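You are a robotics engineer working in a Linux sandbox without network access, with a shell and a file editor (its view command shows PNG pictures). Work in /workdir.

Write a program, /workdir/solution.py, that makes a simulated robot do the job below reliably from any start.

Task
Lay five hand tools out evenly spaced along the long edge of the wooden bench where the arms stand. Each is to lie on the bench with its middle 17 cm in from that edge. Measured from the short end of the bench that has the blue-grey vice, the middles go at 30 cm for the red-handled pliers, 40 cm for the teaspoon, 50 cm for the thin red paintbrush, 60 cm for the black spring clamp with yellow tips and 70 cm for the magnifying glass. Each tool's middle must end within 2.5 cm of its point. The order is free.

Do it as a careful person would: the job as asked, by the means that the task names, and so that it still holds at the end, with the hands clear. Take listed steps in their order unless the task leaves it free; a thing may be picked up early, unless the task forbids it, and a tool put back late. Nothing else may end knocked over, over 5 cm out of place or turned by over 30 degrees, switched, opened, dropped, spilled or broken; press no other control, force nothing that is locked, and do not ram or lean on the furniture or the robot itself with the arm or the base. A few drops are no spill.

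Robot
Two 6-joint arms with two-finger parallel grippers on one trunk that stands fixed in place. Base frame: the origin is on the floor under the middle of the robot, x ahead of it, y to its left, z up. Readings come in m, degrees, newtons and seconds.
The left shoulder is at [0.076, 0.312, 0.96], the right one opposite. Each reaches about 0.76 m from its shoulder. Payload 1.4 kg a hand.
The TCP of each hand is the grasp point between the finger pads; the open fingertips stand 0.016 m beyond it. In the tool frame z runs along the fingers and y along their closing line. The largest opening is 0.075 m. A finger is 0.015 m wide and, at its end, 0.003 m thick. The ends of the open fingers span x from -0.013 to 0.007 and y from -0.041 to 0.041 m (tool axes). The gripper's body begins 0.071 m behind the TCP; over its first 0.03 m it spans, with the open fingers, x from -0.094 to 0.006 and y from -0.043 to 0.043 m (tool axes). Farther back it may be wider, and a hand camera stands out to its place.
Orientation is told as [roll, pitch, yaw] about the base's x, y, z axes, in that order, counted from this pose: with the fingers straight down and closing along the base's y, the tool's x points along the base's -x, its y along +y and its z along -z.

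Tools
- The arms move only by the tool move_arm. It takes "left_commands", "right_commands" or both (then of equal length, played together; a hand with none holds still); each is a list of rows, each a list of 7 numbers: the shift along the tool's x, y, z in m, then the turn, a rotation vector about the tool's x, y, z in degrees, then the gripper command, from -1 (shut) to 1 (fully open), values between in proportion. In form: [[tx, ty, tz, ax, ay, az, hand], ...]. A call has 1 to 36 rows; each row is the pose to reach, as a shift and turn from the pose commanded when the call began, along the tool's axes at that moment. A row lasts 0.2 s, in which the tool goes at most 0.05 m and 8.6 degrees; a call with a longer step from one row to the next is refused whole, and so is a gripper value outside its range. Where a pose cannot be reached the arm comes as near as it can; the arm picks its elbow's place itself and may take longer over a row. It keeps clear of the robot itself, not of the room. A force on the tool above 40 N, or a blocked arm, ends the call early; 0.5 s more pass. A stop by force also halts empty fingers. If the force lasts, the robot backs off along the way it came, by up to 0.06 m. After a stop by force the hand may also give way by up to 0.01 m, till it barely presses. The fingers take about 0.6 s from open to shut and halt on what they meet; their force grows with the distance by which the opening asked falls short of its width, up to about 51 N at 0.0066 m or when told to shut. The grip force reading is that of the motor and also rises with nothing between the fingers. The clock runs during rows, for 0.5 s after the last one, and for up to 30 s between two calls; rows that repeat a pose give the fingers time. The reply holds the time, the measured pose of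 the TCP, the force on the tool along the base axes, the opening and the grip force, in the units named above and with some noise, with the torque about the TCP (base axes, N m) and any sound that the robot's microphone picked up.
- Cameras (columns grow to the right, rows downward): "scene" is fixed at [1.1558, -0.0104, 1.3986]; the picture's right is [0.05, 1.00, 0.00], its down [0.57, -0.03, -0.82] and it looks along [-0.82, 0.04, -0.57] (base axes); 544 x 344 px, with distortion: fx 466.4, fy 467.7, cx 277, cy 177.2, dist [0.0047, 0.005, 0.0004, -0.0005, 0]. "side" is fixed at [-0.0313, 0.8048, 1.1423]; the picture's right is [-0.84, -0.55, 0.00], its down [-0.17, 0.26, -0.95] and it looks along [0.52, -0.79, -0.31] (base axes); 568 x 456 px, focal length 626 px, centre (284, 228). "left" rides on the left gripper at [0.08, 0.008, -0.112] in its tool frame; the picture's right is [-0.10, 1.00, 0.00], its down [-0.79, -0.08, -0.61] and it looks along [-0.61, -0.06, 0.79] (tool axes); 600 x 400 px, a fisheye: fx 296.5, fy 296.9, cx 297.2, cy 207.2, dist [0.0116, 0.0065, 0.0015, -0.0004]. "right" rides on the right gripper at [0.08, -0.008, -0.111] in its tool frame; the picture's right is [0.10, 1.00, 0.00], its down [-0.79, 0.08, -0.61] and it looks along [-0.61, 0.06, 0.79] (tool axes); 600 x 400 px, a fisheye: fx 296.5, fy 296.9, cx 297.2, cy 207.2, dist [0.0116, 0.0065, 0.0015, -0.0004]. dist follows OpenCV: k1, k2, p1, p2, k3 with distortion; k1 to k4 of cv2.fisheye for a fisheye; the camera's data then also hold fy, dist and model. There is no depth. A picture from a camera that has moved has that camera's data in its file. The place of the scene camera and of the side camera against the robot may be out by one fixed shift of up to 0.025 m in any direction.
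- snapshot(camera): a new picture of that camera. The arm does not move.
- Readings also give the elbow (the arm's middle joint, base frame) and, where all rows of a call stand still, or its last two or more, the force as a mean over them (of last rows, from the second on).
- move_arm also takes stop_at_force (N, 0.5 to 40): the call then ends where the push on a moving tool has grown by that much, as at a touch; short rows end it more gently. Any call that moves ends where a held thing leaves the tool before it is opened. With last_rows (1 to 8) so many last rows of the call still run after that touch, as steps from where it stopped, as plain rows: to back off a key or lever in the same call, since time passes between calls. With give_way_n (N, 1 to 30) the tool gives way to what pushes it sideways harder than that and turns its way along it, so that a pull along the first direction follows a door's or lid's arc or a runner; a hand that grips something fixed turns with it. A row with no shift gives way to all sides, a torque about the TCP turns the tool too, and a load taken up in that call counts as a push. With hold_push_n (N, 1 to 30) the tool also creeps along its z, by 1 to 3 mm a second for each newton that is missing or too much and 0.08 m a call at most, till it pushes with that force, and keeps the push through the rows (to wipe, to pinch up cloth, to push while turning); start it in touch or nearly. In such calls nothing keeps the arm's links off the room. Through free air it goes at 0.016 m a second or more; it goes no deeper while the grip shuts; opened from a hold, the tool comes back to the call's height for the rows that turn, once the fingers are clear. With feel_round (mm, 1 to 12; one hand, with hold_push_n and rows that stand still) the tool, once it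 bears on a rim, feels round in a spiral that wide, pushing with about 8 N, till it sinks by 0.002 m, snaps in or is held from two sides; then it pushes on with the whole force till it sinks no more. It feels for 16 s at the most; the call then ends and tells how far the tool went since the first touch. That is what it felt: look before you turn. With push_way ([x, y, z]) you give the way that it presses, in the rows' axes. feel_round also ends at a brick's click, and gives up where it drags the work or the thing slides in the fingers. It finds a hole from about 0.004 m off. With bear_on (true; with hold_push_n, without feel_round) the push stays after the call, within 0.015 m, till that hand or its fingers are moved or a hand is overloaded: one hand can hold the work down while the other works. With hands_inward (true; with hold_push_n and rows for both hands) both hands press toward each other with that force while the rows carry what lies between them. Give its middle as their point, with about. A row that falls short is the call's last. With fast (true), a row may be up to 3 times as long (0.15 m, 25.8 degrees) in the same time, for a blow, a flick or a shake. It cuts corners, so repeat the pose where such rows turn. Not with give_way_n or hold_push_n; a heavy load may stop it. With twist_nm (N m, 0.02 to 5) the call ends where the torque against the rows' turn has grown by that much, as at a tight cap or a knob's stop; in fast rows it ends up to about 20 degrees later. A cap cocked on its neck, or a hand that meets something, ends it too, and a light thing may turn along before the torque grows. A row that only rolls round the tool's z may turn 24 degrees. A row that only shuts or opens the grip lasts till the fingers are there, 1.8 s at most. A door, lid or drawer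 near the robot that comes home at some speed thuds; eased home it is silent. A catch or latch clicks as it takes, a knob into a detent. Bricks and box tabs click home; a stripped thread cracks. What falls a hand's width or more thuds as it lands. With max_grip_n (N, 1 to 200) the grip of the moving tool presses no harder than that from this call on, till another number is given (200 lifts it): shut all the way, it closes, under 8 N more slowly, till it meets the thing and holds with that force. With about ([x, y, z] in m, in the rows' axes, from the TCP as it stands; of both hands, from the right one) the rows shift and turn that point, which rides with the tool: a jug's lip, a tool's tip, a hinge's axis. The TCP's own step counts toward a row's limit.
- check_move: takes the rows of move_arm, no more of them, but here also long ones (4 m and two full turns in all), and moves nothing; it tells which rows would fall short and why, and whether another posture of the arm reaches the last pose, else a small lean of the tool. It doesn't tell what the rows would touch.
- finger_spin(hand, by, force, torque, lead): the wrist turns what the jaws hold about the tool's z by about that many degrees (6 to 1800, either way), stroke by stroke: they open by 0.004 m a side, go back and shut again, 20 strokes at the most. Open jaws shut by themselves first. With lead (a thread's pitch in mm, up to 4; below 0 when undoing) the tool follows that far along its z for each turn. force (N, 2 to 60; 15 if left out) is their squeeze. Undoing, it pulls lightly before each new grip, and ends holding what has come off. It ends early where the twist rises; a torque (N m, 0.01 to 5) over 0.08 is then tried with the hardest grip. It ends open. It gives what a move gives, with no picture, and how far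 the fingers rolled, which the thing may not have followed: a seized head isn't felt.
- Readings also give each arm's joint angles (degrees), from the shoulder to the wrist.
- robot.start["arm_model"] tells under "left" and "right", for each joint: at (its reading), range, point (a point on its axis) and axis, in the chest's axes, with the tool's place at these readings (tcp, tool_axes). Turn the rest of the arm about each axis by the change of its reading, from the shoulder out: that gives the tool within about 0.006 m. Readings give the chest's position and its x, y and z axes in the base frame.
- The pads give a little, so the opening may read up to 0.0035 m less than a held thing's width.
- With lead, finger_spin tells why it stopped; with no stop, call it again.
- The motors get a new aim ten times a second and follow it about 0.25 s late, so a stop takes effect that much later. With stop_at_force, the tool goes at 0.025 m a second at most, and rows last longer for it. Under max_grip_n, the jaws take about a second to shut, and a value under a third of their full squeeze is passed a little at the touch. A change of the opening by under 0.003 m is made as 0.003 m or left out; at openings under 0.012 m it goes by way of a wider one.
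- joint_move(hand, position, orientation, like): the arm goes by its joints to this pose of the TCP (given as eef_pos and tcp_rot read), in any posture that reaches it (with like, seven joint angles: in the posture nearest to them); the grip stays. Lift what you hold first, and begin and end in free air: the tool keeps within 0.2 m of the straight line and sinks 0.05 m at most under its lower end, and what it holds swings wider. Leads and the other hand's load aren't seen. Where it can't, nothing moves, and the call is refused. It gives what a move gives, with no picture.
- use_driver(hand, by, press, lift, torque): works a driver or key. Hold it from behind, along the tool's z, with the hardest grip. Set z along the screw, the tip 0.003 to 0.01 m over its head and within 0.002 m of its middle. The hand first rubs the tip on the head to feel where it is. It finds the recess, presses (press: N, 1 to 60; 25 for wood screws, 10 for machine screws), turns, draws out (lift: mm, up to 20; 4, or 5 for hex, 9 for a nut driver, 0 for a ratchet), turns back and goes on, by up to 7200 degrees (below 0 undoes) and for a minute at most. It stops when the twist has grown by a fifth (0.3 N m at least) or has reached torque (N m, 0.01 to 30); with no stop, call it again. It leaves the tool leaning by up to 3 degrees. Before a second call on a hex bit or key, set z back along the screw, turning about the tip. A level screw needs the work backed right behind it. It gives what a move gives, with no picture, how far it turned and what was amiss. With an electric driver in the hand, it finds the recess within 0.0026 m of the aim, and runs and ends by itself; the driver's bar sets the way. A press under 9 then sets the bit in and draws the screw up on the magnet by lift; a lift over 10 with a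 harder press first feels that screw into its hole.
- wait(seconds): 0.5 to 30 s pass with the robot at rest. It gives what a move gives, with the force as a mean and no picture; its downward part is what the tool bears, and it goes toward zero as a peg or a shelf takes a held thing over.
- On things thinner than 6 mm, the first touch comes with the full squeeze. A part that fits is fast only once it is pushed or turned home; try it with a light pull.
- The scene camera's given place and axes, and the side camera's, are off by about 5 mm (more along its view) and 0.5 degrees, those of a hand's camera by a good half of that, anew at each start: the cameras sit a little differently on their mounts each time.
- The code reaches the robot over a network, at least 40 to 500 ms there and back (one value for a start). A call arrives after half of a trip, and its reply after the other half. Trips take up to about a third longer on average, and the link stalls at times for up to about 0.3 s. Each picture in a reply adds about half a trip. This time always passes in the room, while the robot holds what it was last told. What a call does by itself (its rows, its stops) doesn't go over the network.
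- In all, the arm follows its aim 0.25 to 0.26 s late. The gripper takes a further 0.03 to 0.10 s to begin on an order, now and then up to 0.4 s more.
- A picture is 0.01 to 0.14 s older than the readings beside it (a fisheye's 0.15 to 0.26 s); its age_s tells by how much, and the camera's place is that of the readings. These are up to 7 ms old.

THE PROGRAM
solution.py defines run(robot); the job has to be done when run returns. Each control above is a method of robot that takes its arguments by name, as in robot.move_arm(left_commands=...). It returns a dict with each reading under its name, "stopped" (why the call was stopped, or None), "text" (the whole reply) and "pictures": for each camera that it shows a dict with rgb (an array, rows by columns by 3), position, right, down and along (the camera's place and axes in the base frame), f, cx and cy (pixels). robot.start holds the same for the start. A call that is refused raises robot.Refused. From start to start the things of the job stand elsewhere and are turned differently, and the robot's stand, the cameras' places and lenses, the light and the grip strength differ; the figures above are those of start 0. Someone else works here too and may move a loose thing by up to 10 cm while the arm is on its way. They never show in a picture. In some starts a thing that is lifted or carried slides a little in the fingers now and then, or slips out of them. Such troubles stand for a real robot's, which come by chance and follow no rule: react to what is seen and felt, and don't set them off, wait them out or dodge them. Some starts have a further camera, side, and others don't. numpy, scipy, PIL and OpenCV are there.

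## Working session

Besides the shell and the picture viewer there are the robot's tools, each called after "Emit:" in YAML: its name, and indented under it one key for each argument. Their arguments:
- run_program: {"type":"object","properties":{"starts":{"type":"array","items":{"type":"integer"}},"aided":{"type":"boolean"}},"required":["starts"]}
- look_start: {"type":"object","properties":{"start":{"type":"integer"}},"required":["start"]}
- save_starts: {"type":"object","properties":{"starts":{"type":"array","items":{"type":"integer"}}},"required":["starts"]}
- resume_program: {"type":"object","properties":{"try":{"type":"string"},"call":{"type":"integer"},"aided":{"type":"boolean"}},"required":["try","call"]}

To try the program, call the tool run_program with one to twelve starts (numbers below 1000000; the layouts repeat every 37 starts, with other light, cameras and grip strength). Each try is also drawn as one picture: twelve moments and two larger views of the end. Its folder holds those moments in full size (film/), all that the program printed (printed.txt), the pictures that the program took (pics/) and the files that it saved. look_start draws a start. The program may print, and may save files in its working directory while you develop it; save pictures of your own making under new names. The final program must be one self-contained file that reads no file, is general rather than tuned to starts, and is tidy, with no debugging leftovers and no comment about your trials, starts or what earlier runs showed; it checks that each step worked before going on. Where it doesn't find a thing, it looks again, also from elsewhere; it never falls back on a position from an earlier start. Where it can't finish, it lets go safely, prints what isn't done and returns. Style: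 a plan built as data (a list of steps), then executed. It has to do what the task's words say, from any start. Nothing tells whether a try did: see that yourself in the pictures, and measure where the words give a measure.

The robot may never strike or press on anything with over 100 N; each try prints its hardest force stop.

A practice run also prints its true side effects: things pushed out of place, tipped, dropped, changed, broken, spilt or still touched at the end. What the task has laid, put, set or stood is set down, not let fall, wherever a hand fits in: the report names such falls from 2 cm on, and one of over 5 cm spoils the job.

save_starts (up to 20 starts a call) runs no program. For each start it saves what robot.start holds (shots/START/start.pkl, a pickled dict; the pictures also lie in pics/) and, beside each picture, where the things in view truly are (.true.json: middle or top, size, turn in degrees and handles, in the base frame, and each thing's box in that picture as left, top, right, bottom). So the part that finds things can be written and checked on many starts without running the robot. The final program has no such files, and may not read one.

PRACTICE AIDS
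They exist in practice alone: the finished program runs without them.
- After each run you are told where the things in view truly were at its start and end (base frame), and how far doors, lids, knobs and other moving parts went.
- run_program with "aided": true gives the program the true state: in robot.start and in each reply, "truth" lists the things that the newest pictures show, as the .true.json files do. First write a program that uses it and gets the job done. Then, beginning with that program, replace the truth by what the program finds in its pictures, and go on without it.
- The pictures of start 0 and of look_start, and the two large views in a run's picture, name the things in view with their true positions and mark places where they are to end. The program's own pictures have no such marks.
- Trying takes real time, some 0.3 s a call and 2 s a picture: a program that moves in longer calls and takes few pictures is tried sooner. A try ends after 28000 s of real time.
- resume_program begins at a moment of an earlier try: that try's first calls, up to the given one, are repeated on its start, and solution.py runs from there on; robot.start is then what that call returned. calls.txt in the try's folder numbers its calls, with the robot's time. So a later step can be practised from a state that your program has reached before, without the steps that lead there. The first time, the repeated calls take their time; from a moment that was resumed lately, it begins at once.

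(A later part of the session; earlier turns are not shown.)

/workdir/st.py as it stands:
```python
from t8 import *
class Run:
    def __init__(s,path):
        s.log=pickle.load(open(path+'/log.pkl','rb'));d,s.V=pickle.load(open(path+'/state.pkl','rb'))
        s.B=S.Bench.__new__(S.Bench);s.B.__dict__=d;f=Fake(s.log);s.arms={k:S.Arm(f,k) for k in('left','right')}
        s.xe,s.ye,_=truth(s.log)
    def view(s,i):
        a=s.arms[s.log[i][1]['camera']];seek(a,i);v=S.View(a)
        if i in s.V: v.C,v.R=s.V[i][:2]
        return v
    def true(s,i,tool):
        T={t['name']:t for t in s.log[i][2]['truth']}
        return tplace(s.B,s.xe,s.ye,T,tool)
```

```bash
cd /workdir && cat t10.py t7.py t17.py st.py ev.py build.py src/dev.py; ls runs
```

```text
from t8 import *
ims=[]
def desc(B,m): return '%s %s a%.0f t%.0f o%.0f ->%s c%.1f'%(m.tool.name[:4],m.grasp.arm.side[0],m.grasp.along*1000,m.grasp.tilt/S.DEG,m.grasp.opening*1000,np.array(B.measure(m.target.xy))*100,m.cost)
for s in sys.argv[1:]:
    log,arms,V,B=cached(f'runs/004_start{s}');xe,ye,T=truth(log)
    cues=[S.Cues(v,B) for v in V];places={t:tplace(B,xe,ye,T,t) for t in S.TOOLS}
    t0=time.time();P=S.Planner(B,list(arms.values()),cues,places,0.011);st=P.steps()
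    print(s,'%.1fs'%(time.time()-t0),' | '.join(desc(B,x.move) for x in st[::5]),flush=True)
    w=[c.on_map(c.sharpness) for c in cues];im=np.dstack([sum(c.on_map(c.rgb[...,k])*a for c,a in zip(cues,w))/(sum(w)+1e-9) for k in(2,1,0)]).astype(np.uint8)
    im[P.distance==0]=im[P.distance==0]//2+np.uint8([0,0,90])
    for t in S.TOOLS:
        for x,y,r in t.discs(P.spot(t,0.17,t.along,0)): cv2.circle(im,S.point_cell((x,y))[::-1].astype(int).tolist(),int(r*1000),(0,200,0),1)
    i=int(S.point_cell(B.corner)[0]);ims.append(im[i-20:i+380,350:1560])
montage(ims,'v/a.png',2,0.6)
from rp import *
from montage import montage
import cv2,time
S=load()
TN={'pliers':'pliers','teaspoon':'teaspoon','paintbrush':'paintbrush','spring clamp':'clamp','magnifying glass':'magnifier'}
def cached(path):
    log,arms,V,fr=survey(S,path)
    fn=path+'/ba.pkl'
    if os.path.exists(fn):
        B=S.Bench.__new__(S.Bench);B.__dict__,P,A=pickle.load(open(fn,'rb'))
        for v,(C,R) in zip(V,P): v.C,v.R=C,R
        for k in arms: arms[k].bias,arms[k].doubt=A[k]
    else:
        B=S.Bench(V,fr);pickle.dump((B.__dict__,[(v.C,v.R) for v in V],{k:(a.bias,a.doubt) for k,a in arms.items()}),open(fn,'wb'))
    return log,arms,V,B
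def truth(log):
    T={}
    for n,k,r in log:
        for t in r.get('truth') or []: T.setdefault(t['name'],t)
    return tbench(list(T.values()))
def tplace(B,xe,ye,T,tool):
    p=true_pose(T,TN[tool.name]);return S.Place(B.point(p[0]-xe,ye-p[1]),p[2]+B.yaw)
def err(a,b): return np.r_[(a.xy-b.xy)@S.turn2(b.yaw)*1000,S.wrap(a.yaw-b.yaw)/S.DEG]
if __name__=='__main__':
  for s in sys.argv[1:]:
    log,arms,V,B=cached(s if '/' in s else f'runs/004_start{s}');xe,ye,T=truth(log)
    t0=time.time();cues=[S.Cues(v,B) for v in V];txt=''
    for tool in S.TOOLS:
        args=(cues,tool,(B.corner[0]+0.15,0),(0.15,0.6),np.arange(0,360,6)*S.DEG)
        f=S.search(*args)
        for c in cues: c.wipe(tool,f.place)
        g=S.search(*args)
        txt+=' | %s %.2f/%.2f %s'%(tool.name[:4],f.score,g.score,err(f.place,tplace(B,xe,ye,T,tool)))
    print(s,txt,'%.0fs'%(time.time()-t0),flush=True)
# replay all surveys of runs: best fit and runners-up
from st import *
import glob
F=[]
S.note=lambda *a:F.append(a[1]) if a[0]=='fits' else None
only=os.environ.get('T')
for p in sys.argv[1:]:
    R=Run('runs/'+p);L=open(f'runs/{p}/notes.txt').read().splitlines()
    for i in sorted({int(l.split()[0]) for l in L if ' survey ' in l}):
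        idx=[k for k in snaps(R.log) if k<=i][-8:]
        V=[R.view(k) for k in idx]
        if idx[0] not in R.V: continue
        cues=[S.Cues(v,R.B) for v in V];txt=''
        T={t['name']:t for n,k,r in R.log[:i+1] for t in r.get('truth') or []}
        for tool in S.TOOLS:
            f=S.search(cues,tool,(R.B.point(.16,.5)[0],0),(.17,.7),np.arange(0,360,6)*S.DEG)
            for c in cues:c.wipe(tool,f.place)
            tp=tplace(R.B,R.xe,R.ye,T,tool);oth=[g for g in F[-1] if not S.alike(g.place,f.place,.02,.35)];g=max(oth,key=lambda g:g.score)
            e=err(f.place,tp)
            txt+=' | %s %.2f/%.2f%s%s'%(tool.name[:4],f.score,g.score,'f' if abs(S.wrap(g.place.yaw-f.place.yaw))>2.8 else ' ',' BAD %s'%e if np.hypot(*e[:2])>10 else '')
        print(p,i,txt,flush=True)
from t8 import *
class Run:
        s.log=pickle.load(open(path+'/log.pkl','rb'));d,s.V=pickle.load(open(path+'/state.pkl','rb'))
        s.B=S.Bench.__new__(S.Bench);s.B.__dict__=d;f=Fake(s.log);s.arms={k:S.Arm(f,k) for k in('left','right')}
        s.xe,s.ye,_=truth(s.log)
    def view(s,i):
        a=s.arms[s.log[i][1]['camera']];seek(a,i);v=S.View(a)
        if i in s.V: v.C,v.R=s.V[i][:2]
        return v
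    def true(s,i,tool):
        T={t['name']:t for t in s.log[i][2]['truth']}
        return tplace(s.B,s.xe,s.ye,T,tool)
# end state of aided runs from their logs
import sys,pickle,numpy as np,glob,re
G={'pliers':.3,'teaspoon':.4,'flux brush':.5,'spring clamp':.6,'magnifying glass':.7}
for p in sorted(glob.glob(f'runs/{sys.argv[1]}_start*'),key=lambda p:int(p.split('start')[1])):
    if not __import__('os').path.exists(p+'/log.pkl'): continue
    log=pickle.load(open(p+'/log.pkl','rb'));T={}
    for n,k,r in log:
        for t in r.get('truth') or []: T[t['name']]=t
    if not T: continue
    xe=T['bare bench strip']['top'][0]-0.125;ye=T['bare bench strip']['top'][1]+0.79
    print(p[9:],' '.join('%s(%+.0f %+.0f %+.0f)'%(n[:4],(T[n]['centre'][0]-xe-.17)*1000,(ye-T[n]['centre'][1]-a)*1000,T[n]['yaw']%360-180) for n,a in G.items()),re.findall(r'(\d+) mm from',open(p+'/notes.txt').read()))
import sys,re
s=''.join(open(f'src/{p}.py').read() for p in ('p1_head','p2_arm','p3_view','p4_bench','p5_find','p6_plan','p7_job'))
if sys.argv[1:]==['final']: s=re.sub(r'(?m)^ *note\(.*\n','',s)
else: s+=open('src/dev.py').read()
open('solution.py','w').write(s);compile(s,'solution.py','exec');print(len(s.splitlines()),'lines')


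# ---- development recorder (not part of the final program)
import pickle as _pickle, time as _time, traceback as _tb
_run = run
_N = []; _REC = []; _JOB = []
_init = Job.__init__
def _i(s, r): _init(s, r); _JOB.append(s)
Job.__init__ = _i
def _f(a):
    B = _JOB[0].bench
    if isinstance(a, Tool): return a.name[:6]
    if isinstance(a, Fit): return 's%.2f v%.2f %s' % (a.score, a.seen, _f(a.place))
    if isinstance(a, Place): return '(%.1f %.1f %.1f)' % (*np.array(B.measure(a.xy)) * 1000, wrap(a.yaw - B.yaw) / DEG) + (' spread %.0f' % (a.spread / DEG) if a.spread else '')
    if isinstance(a, list) and a and isinstance(a[0], Step):
        return ' | '.join('%s %s a%.0f t%.0f o%.0f ->%s c%.1f' % (m.tool.name[:4], m.grasp.arm.side[0], m.grasp.along * 1000, m.grasp.tilt / DEG, m.grasp.opening * 1000, _f(m.target), m.cost) for m in [x.move for x in a if x.action == 'grip'])
    if isinstance(a, (np.ndarray, float)): return np.array2string(np.asarray(a), precision=1, suppress_small=True)
    return str(a)
def note(*a):
    if a[0] == 'fits': return
    r = _REC[0]; line = '%3d ' % (len(r.log) - 1) + ' '.join(map(_f, a))
    if a[0] == 'sight' and 'truth' in r.start:
        nm = {'paintbrush': 'flux brush'}.get(a[1].name, a[1].name)
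        t = [t for t in r.log[-1][2]['truth'] if t['name'] == nm]
        st = [t for _, _, q in r.log for t in q.get('truth') or [] if t['name'] == 'bare bench strip']
        if t and st:
            t = t[0]; y = np.radians(t['yaw'] + 180); c = np.array(t['centre'][:2]) - {'pliers': 0.0078, 'spring clamp': -0.0212}.get(nm, 0) * unit(y + np.pi / 2)
            line += ' true (%.1f %.1f %.1f) z%.1f tilt %s' % ((c[0] - st[0]['top'][0] + .125) * 1000, (st[0]['top'][1] + .79 - c[1]) * 1000, wrap(y) / DEG, (t['centre'][2] - .75) * 1000, t.get('tilt'))
    _N.append(line)
_look = Bench.look
_V = {}
def _l(s, arm):
    e0 = arm.error(arm.joints); v = _look(s, arm); _V[len(_REC[0].log) - 1] = (v.C, v.R, (arm.error(arm.joints) - e0) * [1e3, 1e3, 1e3, 57.3, 57.3, 57.3]); return v
Bench.look = _l
class _Rec:
    def __init__(s, robot):
        s._r, s.start, s.Refused, s.log = robot, robot.start, robot.Refused, [('start', None, robot.start)]
    def __getattr__(s, name):
        def call(**kw):
            r = getattr(s._r, name)(**kw)
            s.log.append((name, kw, r))
            return r
        return call
_print = print
def print(*a):
    note('PRINT', *a)
    _print(len(_REC[0].log) - 1, str(a[0]).replace('Looking again: ', '').replace('; the commanded pose is now the measured one', ''))
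def run(robot):
    rec = _Rec(robot); _REC[:] = [rec]; _JOB.clear(); _N.clear(); _V.clear(); t0 = _time.process_time()
    try:
        _run(rec)
    except BaseException:
        print(_tb.format_exc()[-900:])
    finally:
        if _JOB[0].bench: _N.append(' '.join('%.0f mm from' % (_JOB[0].bench.miss(t, p) / MM) for t, p in _JOB[0].places.items()) + ' cpu %.0f s' % (_time.process_time() - t0))
        _N.append('peak %d MB' % (__import__('resource').getrusage(0).ru_maxrss // 1024))
        _pickle.dump(rec.log, open('log.pkl', 'wb'))
        _pickle.dump((_JOB[0].bench.__dict__ if _JOB[0].bench else None, _V), open('state.pkl', 'wb'))
        open('notes.txt', 'w').write('\n'.join(_N) + '\n')
002_start0
003_start0
003_start1
003_start3
003_start5
003_start8
003_start9
004_start0
004_start1
004_start14
004_start16
004_start2
004_start3
004_start4
004_start5
004_start6
004_start7
004_start8
004_start9
005_start0
006_start0
006_start1
006_start14
006_start8
007_start16
007_start2
007_start3
007_start4
007_start5
007_start6
007_start7
007_start9
011_start121
011_start130
011_start6
011_start7
011_start83
011_start87
012_start6
```

Emit:
run_program:
  starts: [87,6,0,1,4,16]
  aided: true

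```text
start 87: the program ran to its end; ended at 388 s after 235 calls; force stops 0; side effects: none; picture: runs/013_start87/film.png
truly, at the start (base frame, m): pliers middle [0.533, 0.268, 0.758], turned 160.0 degrees; bare bench strip top [0.505, -0.15, 0.75], turned 90.0 degrees; teaspoon middle [0.545, 0.148, 0.757], turned -165.0 degrees; flux brush middle [0.546, 0.046, 0.753], turned 160.0 degrees; spring clamp middle [0.498, -0.066, 0.763], turned -165.0 degrees; magnifying glass middle [0.547, -0.27, 0.759], turned -145.0 degrees
truly, at the end (base frame, m): pliers middle [0.551, 0.339, 0.758], turned 179.0 degrees; bare bench strip top [0.505, -0.15, 0.75], turned 90.0 degrees; teaspoon middle [0.547, 0.238, 0.757], turned -178.0 degrees; flux brush middle [0.55, 0.135, 0.753], turned -180.0 degrees; spring clamp middle [0.55, 0.029, 0.763], turned -179.0 degrees; magnifying glass middle [0.542, -0.059, 0.759], turned -179.0 degrees; butane can middle [0.68, 0.3, 0.833], turned 90.0 degrees
truly, parts that move: lilac case lid turns from 0 (shut) to 105 (open) degrees: -0 at the start, -0 to -0 on the way, -0 at the end; vice jaw slides from 0 (shut) to 38 (open) mm: 0 at the start, 0 to 0 on the way, 0 at the end; torch igniter button slides from 0 (shut) to 5 (open) mm: -0 at the start, -0 to -0 on the way, -0 at the end; vice crank turns from 0 (shut) to 3420 (open) degrees: 0 at the start, 0 to 0 on the way, 0 at the end; torch gas knob turns from 0 (shut) to 120 (open) degrees: 0 at the start, 0 to 0 on the way, 0 at the end; third hand swivel turns from -80 (shut) to 80 (open) degrees: 0 at the start, 0 to 0 on the way, 0 at the end; third hand arm turns from -25 (shut) to 50 (open) degrees: 0 at the start, 0 to 0 on the way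, 0 at the end; third hand jaw turns from 0 (shut) to 10 (open) degrees: -0 at the start, -0 to -0 on the way, -0 at the end
61 the teaspoon is not where it was.
235 Done: all five tools lie in the row.

start 6: the program ran to its end; ended at 252 s after 200 calls; force stops 0; side effects: none; picture: runs/013_start6/film.png
truly, at the start (base frame, m): pliers middle [0.454, 0.25, 0.758], turned 160.0 degrees; bare bench strip top [0.405, -0.2, 0.75], turned 90.0 degrees; teaspoon middle [0.419, 0.133, 0.757], turned -165.0 degrees; flux brush middle [0.371, -0.036, 0.753], turned 160.0 degrees; spring clamp middle [0.336, -0.145, 0.763], turned -165.0 degrees; magnifying glass middle [0.361, -0.318, 0.759], turned -145.0 degrees; butane can middle [0.58, 0.25, 0.833], turned 90.0 degrees; ring cone middle [0.6, 0.35, 0.789], turned 90.0 degrees; lilac case lid middle [0.622, -0.046, 0.822], turned to -0.0 degrees (shut 0.0, open 105.0); lilac case middle [0.622, -0.046, 0.784], turned 90.0 degrees; steel heat shield middle [0.639, -0.195, 0.785], turned 90.0 degrees
truly, at the end (base frame, m): pliers middle [0.442, 0.291, 0.758], turned 180.0 degrees; bare bench strip top [0.405, -0.2, 0.75], turned 90.0 degrees; teaspoon middle [0.447, 0.188, 0.757], turned 180.0 degrees; flux brush middle [0.447, 0.088, 0.753], turned 180.0 degrees; spring clamp middle [0.446, -0.022, 0.763], turned -179.0 degrees; magnifying glass middle [0.441, -0.111, 0.759], turned -179.0 degrees; butane can middle [0.58, 0.25, 0.833], turned 90.0 degrees; ring cone middle [0.6, 0.35, 0.789], turned 90.0 degrees; brush pot middle [0.61, -0.58, 0.792], turned 90.0 degrees; quench bowl middle [0.655, -0.325, 0.773], turned 90.0 degrees; vice jaw middle [0.674, 0.49, 0.803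], slid to 0.0 (shut 0.0, open 0.038)
truly, parts that move: lilac case lid turns from 0 (shut) to 105 (open) degrees: -0 at the start, -0 to -0 on the way, -0 at the end; vice jaw slides from 0 (shut) to 38 (open) mm: 0 at the start, 0 to 0 on the way, 0 at the end; third hand swivel turns from -80 (shut) to 80 (open) degrees: 0 at the start, 0 to 0 on the way, 0 at the end; torch igniter button slides from 0 (shut) to 5 (open) mm: -0 at the start, -0 to -0 on the way, -0 at the end; torch gas knob turns from 0 (shut) to 120 (open) degrees: 0 at the start, 0 to 0 on the way, 0 at the end; third hand arm turns from -25 (shut) to 50 (open) degrees: 0 at the start, 0 to 0 on the way, 0 at the end
200 Done: all five tools lie in the row.

start 0: the program ran to its end; ended at 307 s after 210 calls; force stops 0; side effects: none; picture: runs/013_start0/film.png
truly, at the start (base frame, m): pliers middle [0.473, 0.333, 0.758], turned 160.0 degrees; bare bench strip top [0.505, -0.2, 0.75], turned 90.0 degrees; teaspoon middle [0.517, 0.098, 0.757], turned -165.0 degrees; flux brush middle [0.438, 0.013, 0.753], turned 160.0 degrees; spring clamp middle [0.555, -0.098, 0.763], turned -165.0 degrees; magnifying glass middle [0.458, -0.273, 0.759], turned -145.0 degrees; lilac case lid middle [0.722, -0.047, 0.822], turned to -0.0 degrees (shut 0.0, open 105.0); lilac case middle [0.722, -0.047, 0.784], turned 90.0 degrees; steel heat shield middle [0.739, -0.195, 0.785], turned 90.0 degrees
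truly, at the end (base frame, m): pliers middle [0.547, 0.292, 0.758], turned -180.0 degrees; bare bench strip top [0.505, -0.2, 0.75], turned 90.0 degrees; teaspoon middle [0.55, 0.188, 0.757], turned 180.0 degrees; flux brush middle [0.548, 0.088, 0.753], turned 180.0 degrees; spring clamp middle [0.55, -0.023, 0.763], turned 180.0 degrees; magnifying glass middle [0.546, -0.109, 0.759], turned -179.0 degrees
truly, parts that move: lilac case lid turns from 0 (shut) to 105 (open) degrees: -0 at the start, -0 to -0 on the way, -0 at the end; vice jaw slides from 0 (shut) to 38 (open) mm: 0 at the start, 0 to 0 on the way, 0 at the end; torch igniter button slides from 0 (shut) to 5 (open) mm: -0 at the start, -0 to -0 on the way, -0 at the end; torch gas knob turns from 0 (shut) to 120 (open) degrees: 0 at the start, 0 to 0 on the way, 0 at the end; third hand swivel turns from -80 (shut) to 80 (open) degrees: 0 at the start, 0 to 0 on the way, 0 at the end; third hand arm turns from -25 (shut) to 50 (open) degrees: 0 at the start, 0 to 0 on the way, 0 at the end; third hand jaw turns from 0 (shut) to 10 (open) degrees: -0 at the start, -0 to -0 on the way, -0 at the end; vice crank turns from 0 (shut) to 3420 (open) degrees: 0 at the start, 0 to 0 on the way, 0 at the end
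210 Done: all five tools lie in the row.

start 1: the program ran to its end; ended at 275 s after 208 calls; force stops 0; side effects: none; picture: runs/013_start1/film.png
truly, at the start (base frame, m): pliers middle [0.459, 0.266, 0.758], turned 160.0 degrees; bare bench strip top [0.505, -0.15, 0.75], turned 90.0 degrees; teaspoon middle [0.537, 0.161, 0.757], turned -165.0 degrees; flux brush middle [0.54, 0.072, 0.753], turned 160.0 degrees; spring clamp middle [0.559, -0.073, 0.763], turned -165.0 degrees; magnifying glass middle [0.534, -0.288, 0.759], turned -145.0 degrees; lilac case lid middle [0.722, 0.003, 0.822], turned to -0.0 degrees (shut 0.0, open 105.0); steel heat shield middle [0.739, -0.145, 0.785], turned 90.0 degrees; lilac case middle [0.722, 0.003, 0.784], turned 90.0 degrees
truly, at the end (base frame, m): pliers middle [0.543, 0.339, 0.758], turned 180.0 degrees; bare bench strip top [0.505, -0.15, 0.75], turned 90.0 degrees; teaspoon middle [0.549, 0.237, 0.757], turned 180.0 degrees; flux brush middle [0.548, 0.136, 0.753], turned -180.0 degrees; spring clamp middle [0.549, 0.026, 0.763], turned 179.0 degrees; magnifying glass middle [0.547, -0.062, 0.759], turned -178.0 degrees; butane can middle [0.68, 0.3, 0.833], turned 90.0 degrees
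truly, parts that move: lilac case lid turns from 0 (shut) to 105 (open) degrees: -0 at the start, -0 to -0 on the way, -0 at the end; vice jaw slides from 0 (shut) to 38 (open) mm: 0 at the start, 0 to 0 on the way, 0 at the end; torch igniter button slides from 0 (shut) to 5 (open) mm: -0 at the start, -0 to -0 on the way, -0 at the end; vice crank turns from 0 (shut) to 3420 (open) degrees: 0 at the start, 0 to 0 on the way, 0 at the end; torch gas knob turns from 0 (shut) to 120 (open) degrees: 0 at the start, 0 to 0 on the way, 0 at the end; third hand swivel turns from -80 (shut) to 80 (open) degrees: 0 at the start, 0 to 0 on the way, 0 at the end; third hand arm turns from -25 (shut) to 50 (open) degrees: 0 at the start, 0 to 0 on the way, 0 at the end; third hand jaw turns from 0 (shut) to 10 (open) degrees: -0 at the start, -0 to -0 on the way, -0 at the end
208 Done: all five tools lie in the row.

start 4: the program ran to its end; ended at 282 s after 202 calls; force stops 0; side effects: none; picture: runs/013_start4/film.png
truly, at the start (base frame, m): pliers middle [0.455, 0.215, 0.758], turned 160.0 degrees; bare bench strip top [0.455, -0.25, 0.75], turned 90.0 degrees; teaspoon middle [0.433, 0.037, 0.757], turned -165.0 degrees; flux brush middle [0.507, -0.059, 0.753], turned 160.0 degrees; spring clamp middle [0.413, -0.19, 0.763], turned -165.0 degrees; magnifying glass middle [0.512, -0.399, 0.759], turned -145.0 degrees; lilac case lid middle [0.672, -0.096, 0.822], turned to -0.0 degrees (shut 0.0, open 105.0); steel heat shield middle [0.689, -0.245, 0.785], turned 90.0 degrees; lilac case middle [0.672, -0.096, 0.784], turned 90.0 degrees
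truly, at the end (base frame, m): pliers middle [0.501, 0.246, 0.758], turned -180.0 degrees; bare bench strip top [0.455, -0.25, 0.75], turned 90.0 degrees; teaspoon middle [0.498, 0.142, 0.757], turned 179.0 degrees; flux brush middle [0.498, 0.042, 0.753], turned -180.0 degrees; spring clamp middle [0.496, -0.068, 0.763], turned 180.0 degrees; magnifying glass middle [0.492, -0.157, 0.759], turned -178.0 degrees; butane can middle [0.63, 0.2, 0.833], turned 90.0 degrees; ring cone middle [0.65, 0.3, 0.789], turned 90.0 degrees
truly, parts that move: lilac case lid turns from 0 (shut) to 105 (open) degrees: -0 at the start, -0 to -0 on the way, -0 at the end; vice jaw slides from 0 (shut) to 38 (open) mm: 0 at the start, 0 to 0 on the way, 0 at the end; torch gas knob turns from 0 (shut) to 120 (open) degrees: 0 at the start, 0 to 0 on the way, 0 at the end; torch igniter button slides from 0 (shut) to 5 (open) mm: -0 at the start, -0 to -0 on the way, -0 at the end; vice crank turns from 0 (shut) to 3420 (open) degrees: 0 at the start, 0 to 0 on the way, 0 at the end; third hand swivel turns from -80 (shut) to 80 (open) degrees: 0 at the start, 0 to 0 on the way, 0 at the end; third hand arm turns from -25 (shut) to 50 (open) degrees: 0 at the start, 0 to 0 on the way, 0 at the end; third hand jaw turns from 0 (shut) to 10 (open) degrees: -0 at the start, -0 to -0 on the way, -0 at the end
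202 Done: all five tools lie in the row.

start 16: the program ran to its end; ended at 314 s after 247 calls; force stops 0; side effects: none; picture: runs/013_start16/film.png
truly, at the start (base frame, m): pliers middle [0.475, 0.365, 0.758], turned 160.0 degrees; bare bench strip top [0.455, -0.15, 0.75], turned 90.0 degrees; teaspoon middle [0.571, 0.182, 0.757], turned -165.0 degrees; flux brush middle [0.459, 0.085, 0.753], turned 160.0 degrees; spring clamp middle [0.41, -0.063, 0.763], turned -165.0 degrees; magnifying glass middle [0.492, -0.23, 0.759], turned -145.0 degrees; lilac case lid middle [0.672, 0.003, 0.822], turned to -0.0 degrees (shut 0.0, open 105.0)
truly, at the end (base frame, m): pliers middle [0.494, 0.346, 0.758], turned -180.0 degrees; bare bench strip top [0.455, -0.15, 0.75], turned 90.0 degrees; teaspoon middle [0.501, 0.243, 0.757], turned -177.0 degrees; flux brush middle [0.504, 0.142, 0.753], turned 179.0 degrees; spring clamp middle [0.498, 0.032, 0.763], turned 180.0 degrees; magnifying glass middle [0.492, -0.057, 0.759], turned -178.0 degrees; butane can middle [0.63, 0.3, 0.833], turned 90.0 degrees; ring cone middle [0.65, 0.4, 0.789], turned 90.0 degrees
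truly, parts that move: lilac case lid turns from 0 (shut) to 105 (open) degrees: -0 at the start, -0 to -0 on the way, -0 at the end; vice jaw slides from 0 (shut) to 38 (open) mm: 0 at the start, 0 to 0 on the way, 0 at the end; vice crank turns from 0 (shut) to 3420 (open) degrees: 0 at the start, 0 to 0 on the way, 0 at the end; torch gas knob turns from 0 (shut) to 120 (open) degrees: 0 at the start, 0 to 0 on the way, 0 at the end; torch igniter button slides from 0 (shut) to 5 (open) mm: -0 at the start, -0 to -0 on the way, -0 at the end; third hand swivel turns from -80 (shut) to 80 (open) degrees: 0 at the start, 0 to 0 on the way, 0 at the end; third hand arm turns from -25 (shut) to 50 (open) degrees: 0 at the start, 0 to 0 on the way, 0 at the end; third hand jaw turns from 0 (shut) to 10 (open) degrees: -0 at the start, -0 to -0 on the way, -0 at the end
71 the left arm was stopped: stopped in row 5 (left hand): the held thing left the tool.
247 Done: all five tools lie in the row.
```

```bash
cd /workdir && python ev.py 013; for s in 87 16 6; do echo == $s; cat runs/013_start$s/notes.txt; done
```

```text
start0 plie(-3 -2 +0) teas(+0 +2 +0) flux(-2 +2 +0) spri(+0 +13 +0) magn(-4 -1 +1) ['6', '11', '6', '3', '0']
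start1 plie(-7 +1 +0) teas(-1 +3 +0) flux(-2 +4 +0) spri(-1 +14 -1) magn(-3 +2 +2) ['11', '12', '7', '4', '2']
start4 plie(+1 -6 +0) teas(-2 -2 -1) flux(-2 -2 +0) spri(-4 +8 +0) magn(-8 -3 +2) ['5', '11', '10', '2', '2']
start6 plie(-8 -1 +0) teas(-3 +2 +0) flux(-3 +2 +0) spri(-4 +12 +1) magn(-9 +1 +1) ['11', '12', '11', '4', '2']
start16 plie(-6 -6 +0) teas(+1 -3 +3) flux(+4 -2 -1) spri(-2 +8 +0) magn(-8 -3 +2) ['7', '11', '8', '4', '3']
start87 plie(+1 +1 -1) teas(-3 +2 +2) flux(+0 +5 +0) spri(+0 +11 +1) magn(-8 -1 +1) ['9', '11', '8', '5', '3']
== 87
 26 edge [0.3 0.3 0.3 0.3 0.3 0.3 0.4 0.3] 16
 26 survey pliers s0.71 v0.97 (149.1 379.0 -20.2)
 26 survey spring s0.50 v1.00 (113.5 685.8 15.3)
 26 survey magnif s0.48 v1.00 (166.5 907.9 35.0)
 26 survey paintb s0.65 v0.94 (165.5 594.4 -20.0)
 26 survey teaspo s0.51 v1.00 (167.0 490.5 14.8)
 26 plan plie l a0 t28 o75 ->(170.0 304.0 0.0) c1.0 | teas l a5 t28 o36 ->(170.0 400.0 0.0) c1.0 | pain l a-20 t28 o36 ->(170.0 500.0 0.0) c1.1 | spri r a-32 t28 o75 ->(170.0 589.5 0.0) c1.0 | magn r a5 t28 o44 ->(165.0 700.0 0.0) c1.1
 28 sight pliers s0.73 v1.00 (148.6 378.8 -20.2) (149.1 379.0 -20.2) true (150.3 379.3 -20.0) z8.0 tilt 1
 30 sight pliers s0.77 v0.90 (148.6 378.8 -20.2) (148.6 378.8 -20.2) true (150.3 379.3 -20.0) z8.0 tilt 1
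 37 touch True [-1.5  0.1  0.3]
 38 width 50.8 47.
 40 width 50.8 47.
 44 width 50.8 47.
 52 touch True [0.5 0.4 0.5]
 52 width 50.8 47.
 57 sight pliers s0.74 v1.00 (169.5 308.5 -1.0) (170.0 304.0 0.0) true (170.9 308.8 -1.0) z8.0 tilt 1
 59 sight teaspo s0.55 v1.00 (167.0 490.7 15.0) (167.0 490.5 14.8) true (165.0 492.0 15.0) z7.0 tilt 0
 61 sight teaspo s0.04 v1.00 (158.7 464.8 34.4) (167.0 490.7 15.0) true (217.0 429.0 22.0) z7.0 tilt 18
 61 PRINT Looking again: the teaspoon is not where it was.
 84 survey pliers s0.68 v0.97 (169.2 308.5 -0.8)
 84 survey spring s0.52 v1.00 (114.4 685.2 15.3)
 84 survey magnif s0.48 v0.99 (166.6 908.1 35.2)
 84 survey paintb s0.67 v1.00 (165.5 594.4 -20.0)
 84 survey teaspo s0.44 v0.85 (217.2 427.4 21.5)
 84 plan pain l a-20 t28 o36 ->(170.0 500.0 0.0) c1.1 | spri r a-32 t28 o75 ->(170.0 589.5 0.0) c1.0 | magn r a5 t28 o44 ->(165.0 700.0 0.0) c1.1 | teas l a5 t22 o36 ->(170.0 400.0 0.0) c1.1
 86 sight paintb s0.65 v1.00 (169.3 595.8 -20.0) (165.5 594.4 -20.0) true (166.0 594.0 -20.0) z3.0 tilt 1
 89 sight paintb s0.67 v1.00 (169.3 595.8 -20.0) (169.3 595.8 -20.0) true (166.0 594.0 -20.0) z3.0 tilt 1
 97 touch True [-0.6  0.8 -0.5]
 98 width 5.5 6.5
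100 width 5.5 6.5
104 width 5.5 6.5
112 touch True [ 3.2 -0.6  0. ]
112 width 5.5 6.5
117 sight paintb s0.71 v1.00 (172.0 504.8 0.2) (170.0 500.0 0.0) true (170.0 505.0 0.0) z3.0 tilt 9
120 sight spring s0.54 v1.00 (115.9 683.4 14.8) (114.4 685.2 15.3) true (112.5 685.5 15.0) z13.0 tilt 1
122 sight spring s0.48 v1.00 (112.7 684.6 14.8) (115.9 683.4 14.8) true (112.5 685.5 15.0) z13.0 tilt 1
129 touch True [-0.3 -0.9  3. ]
130 width 56. 50.8
132 width 56. 50.8
135 width 56. 50.8
143 touch True [-0.2 -0.2  0.9]
143 width 56. 50.8
148 sight spring s0.45 v1.00 (171.5 588.8 0.7) (170.0 589.5 0.0) true (169.6 589.8 1.0) z13.0 tilt 1
150 sight magnif s0.55 v0.84 (167.3 907.3 34.5) (166.6 908.1 35.2) true (167.0 910.0 35.0) z9.0 tilt 0
152 sight magnif s0.56 v0.75 (168.3 906.1 35.0) (167.3 907.3 34.5) true (167.0 910.0 35.0) z9.0 tilt 0
160 touch True [-0.2  0.4  1. ]
161 width 18.7 14.
163 width 18.7 14.
167 width 18.7 14.
176 touch True [0.8 0.2 0.8]
176 width 18.7 14.
181 sight magnif s0.50 v0.83 (162.5 696.5 1.4) (165.0 700.0 0.0) true (162.0 699.0 1.0) z9.0 tilt 0
185 sight teaspo s0.57 v1.00 (217.5 427.9 20.1) (217.2 427.4 21.5) true (217.0 429.0 22.0) z7.0 tilt 18
187 sight teaspo s0.54 v1.00 (219.8 426.8 20.4) (217.5 427.9 20.1) true (217.0 429.0 22.0) z7.0 tilt 18
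194 touch True [-0.8  0.3  0.5]
195 width 5.9 5.8
197 width 5.9 5.8
201 width 5.9 5.8
208 touch True [-0.5  0.9  0.1]
208 width 5.9 5.8
213 sight teaspo s0.52 v1.00 (164.0 401.2 -0.7) (170.0 400.0 0.0) true (167.0 402.0 2.0) z7.0 tilt 18
235 survey pliers s0.68 v0.89 (169.2 308.7 -0.1)
235 survey spring s0.42 v0.91 (171.4 589.7 -0.1)
235 survey magnif s0.50 v0.92 (162.8 697.7 1.4)
235 survey paintb s0.67 v1.00 (169.5 504.7 -0.1)
235 survey teaspo s0.50 v0.91 (168.1 401.7 -0.1)
235 plan []
235 PRINT Done: all five tools lie in the row.
9 mm from 11 mm from 8 mm from 5 mm from 3 mm from cpu 54 s
peak 304 MB
== 16
 26 edge [0.3 0.2 0.2 0.3 0.3 0.3 0.3 0.2] 16
 26 survey pliers s0.70 v0.99 (142.1 282.2 -20.4)
 26 survey spring s0.52 v1.00 (76.1 685.4 15.6)
 26 survey magnif s0.44 v0.93 (158.4 867.5 39.6)
 26 survey paintb s0.70 v0.95 (128.6 556.3 -20.4)
 26 survey teaspo s0.54 v0.89 (242.7 459.3 14.6)
 26 plan plie l a0 t28 o75 ->(165.0 304.0 0.0) c1.2 | teas l a5 t28 o36 ->(170.0 400.0 0.0) c1.3 | pain l a-5 t28 o37 ->(170.0 500.0 0.0) c1.0 | spri r a-32 t28 o75 ->(170.0 589.5 0.0) c1.0 | magn r a5 t28 o44 ->(165.0 700.0 0.0) c1.2
 28 sight pliers s0.70 v1.00 (141.4 282.5 -19.9) (142.1 282.2 -20.4) true (142.3 282.3 -20.0) z8.0 tilt 1
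 31 sight pliers s0.76 v0.93 (142.4 282.9 -19.9) (141.4 282.5 -19.9) true (142.3 282.3 -20.0) z8.0 tilt 1
 38 touch True [-0.5  0.2  0.7]
 39 width 49.2 47.
 41 width 49.2 47.
 44 width 49.2 47.
 51 touch True [ 0.4 -0.2  1. ]
 51 width 49.2 47.
 56 sight pliers s0.73 v1.00 (163.5 303.0 0.0) (165.0 304.0 0.0) true (164.0 301.8 0.0) z8.0 tilt 1
 59 sight teaspo s0.60 v1.00 (242.2 459.5 14.6) (242.7 459.3 14.6) true (241.0 458.0 15.0) z7.0 tilt 0
 61 sight teaspo s0.57 v1.00 (243.5 458.6 15.1) (242.2 459.5 14.6) true (241.0 458.0 15.0) z7.0 tilt 0
 69 touch True [ 1.  -0.1 -0.4]
 70 width 6. 5.8
 71 PRINT Looking again: the left arm was stopped: stopped in row 5 (left hand): the held thing left the tool; the commanded pose is now the measured one.
 97 survey pliers s0.68 v0.98 (163.7 303.3 -0.2)
 97 survey spring s0.51 v0.94 (75.8 684.3 14.9)
 97 survey magnif s0.48 v1.00 (161.3 871.4 35.0)
 97 survey paintb s0.71 v1.00 (128.6 556.4 -20.4)
 97 survey teaspo s0.46 v0.83 (232.4 452.2 13.4)
 97 plan pain l a-20 t28 o36 ->(170.0 500.0 0.0) c1.1 | spri r a-32 t28 o75 ->(170.0 589.5 0.0) c1.0 | magn r a5 t28 o44 ->(165.0 700.0 0.0) c1.2 | teas l a-5 t22 o35 ->(170.0 400.0 0.0) c1.2
 99 sight paintb s0.65 v1.00 (132.2 558.0 -20.2) (128.6 556.4 -20.4) true (129.0 555.0 -20.0) z3.0 tilt 1
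102 sight paintb s0.69 v1.00 (132.2 558.0 -20.2) (132.2 558.0 -20.2) true (129.0 555.0 -20.0) z3.0 tilt 1
109 touch True [-2.1  2.5  0.5]
110 width 5.4 6.5
112 width 5.4 6.5
115 width 5.4 6.5
123 touch True [ 3.8 -1.4 -0.8]
123 width 5.4 6.5
128 sight paintb s0.70 v1.00 (176.5 500.0 -1.0) (170.0 500.0 0.0) true (174.0 498.0 -1.0) z3.0 tilt 15
131 sight spring s0.53 v1.00 (78.2 682.2 14.9) (75.8 684.3 14.9) true (74.5 682.5 15.0) z13.0 tilt 1
133 sight spring s0.47 v1.00 (76.1 683.2 14.9) (78.2 682.2 14.9) true (74.5 682.5 15.0) z13.0 tilt 1
141 touch True [ 0.1  0.4 -1.4]
142 width 55.2 50.8
144 width 55.2 50.8
147 width 55.2 50.8
155 touch True [0.9 0.4 1.4]
155 width 55.2 50.8
160 sight spring s0.43 v1.00 (170.5 587.5 -0.5) (170.0 589.5 0.0) true (168.0 586.8 0.0) z13.0 tilt 1
162 sight magnif s0.54 v0.93 (162.1 870.8 35.0) (161.3 871.4 35.0) true (162.0 870.0 35.0) z9.0 tilt 0
165 sight magnif s0.58 v0.73 (163.2 869.8 35.3) (162.1 870.8 35.0) true (162.0 870.0 35.0) z9.0 tilt 0
174 touch True [-0.3 -0.1 -3.3]
175 width 17.2 14.
177 width 17.2 14.
181 width 17.2 14.
189 touch True [-0.2 -0.1  1.8]
189 width 17.2 14.
194 sight magnif s0.52 v0.80 (162.1 696.5 2.1) (165.0 700.0 0.0) true (162.0 697.0 2.0) z9.0 tilt 0
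198 sight teaspo s0.59 v1.00 (228.9 452.4 11.5) (232.4 452.2 13.4) true (231.0 451.0 15.0) z7.0 tilt 18
200 sight teaspo s0.59 v1.00 (229.1 451.6 11.8) (228.9 452.4 11.5) true (231.0 451.0 15.0) z7.0 tilt 18
207 touch True [-2.3  0.5 -0. ]
208 width 4.6 5.2
210 width 4.6 5.2
214 width 4.6 5.2
221 touch True [-0.4 -0.4  0.5]
221 width 4.6 5.2
226 sight teaspo s0.52 v1.00 (169.0 398.0 0.0) (170.0 400.0 0.0) true (171.0 397.0 3.0) z7.0 tilt 18
247 survey pliers s0.67 v0.93 (164.7 303.8 0.2)
247 survey spring s0.40 v0.92 (169.9 589.1 -1.0)
247 survey magnif s0.50 v0.93 (162.3 697.9 2.1)
247 survey paintb s0.66 v1.00 (174.0 499.6 -0.5)
247 survey teaspo s0.47 v0.92 (173.1 398.8 0.2)
247 plan []
247 PRINT Done: all five tools lie in the row.
7 mm from 11 mm from 8 mm from 4 mm from 3 mm from cpu 55 s
peak 303 MB
== 6
 26 edge [0.3 0.3 0.3 0.3 0.4 0.3 0.3 0.3] 16
 26 survey pliers s0.66 v0.95 (170.0 346.9 -20.7)
 26 survey spring s0.48 v0.85 (51.7 713.0 15.0)
 26 survey magnif s0.58 v0.93 (82.0 906.1 33.7)
 26 survey paintb s0.61 v1.00 (88.8 623.7 -19.8)
 26 survey teaspo s0.57 v1.00 (140.5 455.6 14.3)
 26 plan pain l a-5 t28 o37 ->(170.0 500.0 0.0) c1.0 | plie l a0 t28 o75 ->(165.0 304.0 0.0) c1.1 | teas l a5 t28 o36 ->(170.0 400.0 0.0) c1.0 | spri r a-32 t7 o75 ->(170.0 589.5 0.0) c1.2 | magn r a5 t28 o44 ->(165.0 700.0 0.0) c1.1
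 28 sight paintb s0.58 v1.00 (94.2 626.3 -19.8) (88.8 623.7 -19.8) true (91.0 626.0 -20.0) z3.0 tilt 1
 30 sight paintb s0.61 v0.96 (94.2 626.3 -19.8) (94.2 626.3 -19.8) true (91.0 626.0 -20.0) z3.0 tilt 1
 37 touch True [-0.   0.4  1.4]
 38 width 5. 6.8
 40 width 5. 6.8
 43 width 5. 6.8
 51 touch True [-0.5 -0.3 -1.3]
 51 width 5. 6.8
 56 sight paintb s0.76 v1.00 (168.0 501.5 -0.5) (170.0 500.0 0.0) true (167.0 502.0 0.0) z3.0 tilt 9
 58 sight pliers s0.70 v1.00 (169.9 347.1 -20.0) (170.0 346.9 -20.7) true (171.3 347.3 -20.0) z8.0 tilt 1
 61 sight pliers s0.75 v0.93 (171.8 347.8 -20.0) (169.9 347.1 -20.0) true (171.3 347.3 -20.0) z8.0 tilt 1
 69 touch True [ 0.7 -0.3 -0.6]
 70 width 50.8 47.
 72 width 50.8 47.
 75 width 50.8 47.
 83 touch True [-0.3  0.7  0.7]
 83 width 50.8 47.
 88 sight pliers s0.74 v0.96 (161.0 306.2 -0.2) (165.0 304.0 0.0) true (162.0 306.8 0.0) z8.0 tilt 1
 90 sight teaspo s0.65 v1.00 (141.0 455.4 15.3) (140.5 455.6 14.3) true (139.0 457.0 15.0) z7.0 tilt 0
 92 sight teaspo s0.66 v1.00 (141.9 454.6 15.3) (141.0 455.4 15.3) true (139.0 457.0 15.0) z7.0 tilt 0
100 touch True [ 0.5 -0.3  0.3]
101 width 6.1 5.8
103 width 5.9 5.8
106 width 5.9 5.8
114 touch True [ 1.  -0.3 -0.5]
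114 width 6.1 5.8
119 sight teaspo s0.63 v1.00 (169.5 401.3 -0.7) (170.0 400.0 0.0) true (167.0 402.0 0.0) z7.0 tilt 0
122 sight spring s0.51 v0.88 (54.3 712.8 15.5) (51.7 713.0 15.0) true (50.5 714.5 15.0) z13.0 tilt 1
124 sight spring s0.50 v0.88 (54.0 709.8 14.1) (54.3 712.8 15.5) true (50.5 714.5 15.0) z13.0 tilt 1
131 touch True [ 0.1 -0.   1.7]
132 width 55.9 50.8
134 width 55.9 50.8
137 width 55.8 50.8
144 touch True [0.3 0.1 1.2]
144 width 55.9 50.8
149 sight spring s0.52 v1.00 (166.0 590.0 0.5) (170.0 589.5 0.0) true (165.6 590.8 1.0) z13.0 tilt 1
151 sight magnif s0.57 v0.83 (83.5 905.1 33.7) (82.0 906.1 33.7) true (81.0 908.0 35.0) z9.0 tilt 0
154 sight magnif s0.58 v0.73 (83.3 904.9 33.5) (83.5 905.1 33.7) true (81.0 908.0 35.0) z9.0 tilt 0
161 touch True [ 0.1 -0.2  1.9]
162 width 17.8 14.
164 width 17.8 14.
166 width 17.8 14.
174 touch True [ 1.   0.1 -0.2]
174 width 17.8 14.
179 sight magnif s0.50 v0.78 (161.5 698.7 0.7) (165.0 700.0 0.0) true (161.0 701.0 1.0) z9.0 tilt 0
200 survey pliers s0.68 v0.99 (160.7 306.7 -0.4)
200 survey spring s0.46 v0.98 (166.9 590.8 -0.4)
200 survey magnif s0.52 v0.99 (160.8 694.7 5.6)
200 survey paintb s0.72 v1.00 (166.0 501.3 -0.8)
200 survey teaspo s0.58 v0.96 (168.1 401.5 -1.6)
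200 plan []
200 PRINT Done: all five tools lie in the row.
11 mm from 12 mm from 11 mm from 4 mm from 2 mm from cpu 42 s
peak 305 MB
```

View /workdir/runs/013_start87/film.png

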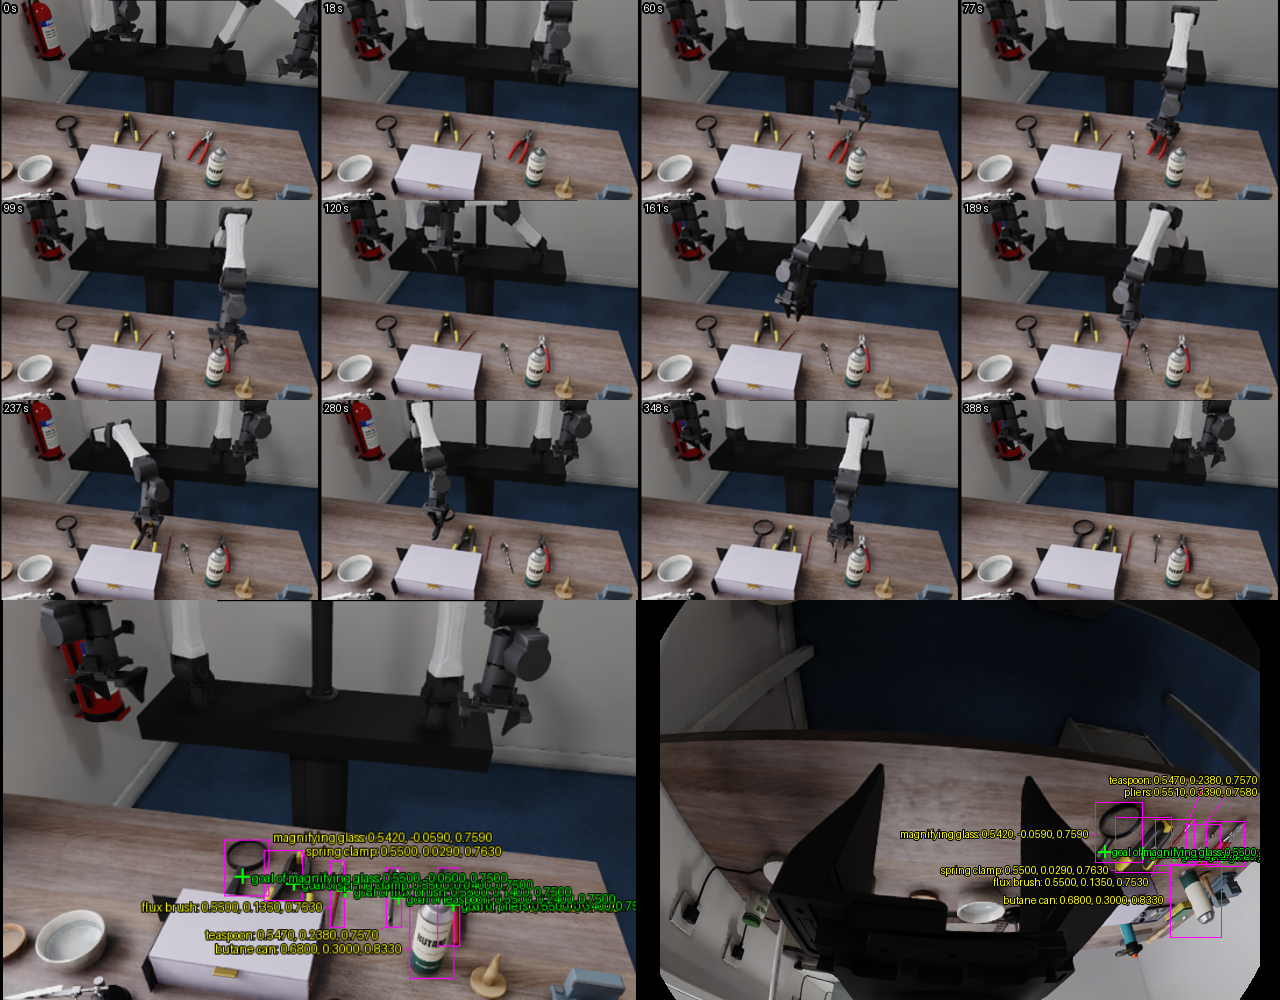

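```bash
cd /workdir && head -30 runs/011_start87/notes.txt | cut -c1-200; sed -n 25,45p runs/011_start87/calls.txt | cut -c1-160; cat runs/012_start6/printed.txt | head; cat t8.py
```

```text
 26 edge [0.3 0.3 0.3 0.3 0.4 0.4 0.3 0.3] 16
 26 survey pliers s0.71 v0.99 (148.8 378.4 -20.2)
 26 survey spring s0.51 v1.00 (113.7 684.8 15.4)
 26 survey magnif s0.48 v1.00 (166.0 906.5 34.8)
 26 survey paintb s0.68 v0.95 (165.5 593.5 -19.9)
 26 survey teaspo s0.51 v1.00 (165.7 490.5 14.6)
 26 plan plie l a0 t28 o75 ->(170.0 304.0 0.0) c1.0 | teas l a5 t28 o36 ->(170.0 400.0 0.0) c1.0 | pain l a-20 t28 o36 ->(170.0 500.0 0.0) c1.1 | spri r a-32 t28 o75 ->(170.0 589.5 0.0) c1.0 | magn r 
 28 sight pliers s0.28 v0.88 (172.0 337.0 -11.9) (148.8 378.4 -20.2) true (154.2 303.7 9.0) z8.0 tilt 1
 28 PRINT Looking again: the pliers is not where it was.
 49 survey pliers s0.37 v1.00 (151.5 323.7 -17.3)
 49 survey spring s0.51 v1.00 (113.6 684.5 15.1)
 49 survey magnif s0.48 v0.99 (166.1 906.7 35.0)
 49 survey paintb s0.66 v0.97 (165.0 593.3 -19.9)
 49 survey teaspo s0.50 v1.00 (165.7 490.2 15.3)
 49 plan teas l a5 t28 o36 ->(170.0 400.0 0.0) c1.0 | pain l a-20 t28 o36 ->(170.0 500.0 0.0) c1.1 | spri r a-32 t28 o75 ->(170.0 589.5 0.0) c1.0 | magn r a5 t28 o44 ->(165.0 700.0 0.0) c1.2
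 52 sight teaspo s0.57 v1.00 (166.7 490.2 14.6) (165.7 490.2 15.3) true (165.0 492.0 15.0) z7.0 tilt 0
 54 sight teaspo s0.56 v1.00 (167.2 489.8 15.3) (166.7 490.2 14.6) true (165.0 492.0 15.0) z7.0 tilt 0
 61 touch True [-1.4  0.7 -0.3]
 62 width 5.6 5.8
 64 width 5.6 5.8
 65 PRINT Looking again: the left arm was stopped: stopped in row 3 (left hand): the held thing left the tool; the commanded pose is now the measured one.
 89 survey pliers s0.36 v0.99 (152.0 323.9 -17.3)
 89 survey spring s0.49 v1.00 (113.1 684.3 15.1)
 89 survey magnif s0.45 v0.91 (162.8 903.1 39.8)
 89 survey paintb s0.62 v0.94 (164.9 593.6 -19.9)
 89 survey teaspo s0.45 v0.99 (171.5 483.3 15.1)
 89 plan teas l a5 t28 o36 ->(170.0 400.0 0.0) c1.0 | pain l a-20 t28 o36 ->(170.0 500.0 0.0) c1.1 | spri r a-32 t28 o75 ->(170.0 589.5 0.0) c1.0 | magn r a5 t28 o44 ->(165.0 700.0 0.0) c1.2
 91 sight teaspo s0.54 v1.00 (173.9 482.7 15.1) (171.5 483.3 15.1) true (171.0 485.0 15.0) z7.0 tilt 0
 93 sight teaspo s0.52 v1.00 (173.0 482.6 14.9) (173.9 482.7 15.1) true (171.0 485.0 15.0) z7.0 tilt 0
101 touch True [-0.4 -0.1 -0.3]
25 36.4 s snapshot
26 38.5 s move_arm
27 58.8 s move_arm
28 59.1 s snapshot
29 62.6 s move_arm
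30 64.3 s move_arm
31 67.9 s move_arm
32 68.2 s snapshot
33 70.6 s move_arm
34 71.0 s snapshot
35 73.4 s move_arm
36 73.8 s snapshot
37 76.1 s move_arm
38 76.5 s snapshot
39 79.2 s move_arm
40 80.8 s move_arm
41 84.4 s move_arm
42 84.8 s snapshot
43 87.1 s move_arm
44 87.5 s snapshot
45 90.0 s move_arm
from t7 import *
def show(c,tool,places,half=110,maps=()):
    ce=(S.point_cell(places[0].xy)-c.low).astype(int)
    M=np.float32([[1,0,half-ce[1]],[0,1,half-ce[0]]])*1.5;n=(int(half*3),)*2
    im=(255*(c.rgb/255)**0.6).astype(np.uint8)[...,::-1].copy();im=cv2.warpAffine(im,M,n,flags=cv2.INTER_CUBIC);raw=im.copy()
    for p,col in zip(places,[(0,255,0),(0,0,255)]):
        b=sum(tool.draw(p,c.lean(p),0.001/1.5).values());k=len(b)//2
        cs,_=cv2.findContours((b>0.5).astype(np.uint8),cv2.RETR_LIST,cv2.CHAIN_APPROX_NONE)
        o=((S.point_cell(p.xy)-c.low-ce+half)*1.5-k).round().astype(int);cv2.drawContours(im,cs,-1,col,1,offset=(int(o[1]),int(o[0])))
    out=[raw,im]
    for m in maps:
        v=np.hypot(c.maps['cos'],c.maps['sin']) if m=='edge' else c.maps[m]
        out.append(cv2.cvtColor(cv2.warpAffine((v*255).astype(np.uint8),M,n),cv2.COLOR_GRAY2BGR))
    return out
if __name__=='__main__':
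  ims=[]
  for s in (1,4,8):
    log,arms,V,B=cached(f'runs/004_start{s}');xe,ye,T=truth(log)
    cues=[S.Cues(v,B) for v in V];tool=S.TOOLS[2];tp=tplace(B,xe,ye,T,tool)
    f=S.refine(cues,tool,tp);c=max(cues,key=lambda c:c.share(c.sharpness,tool,tp))
    ims+=show(c,tool,[tp,f.place],maps=('black','edge'))
  montage(ims,'v/a.png',4)
```

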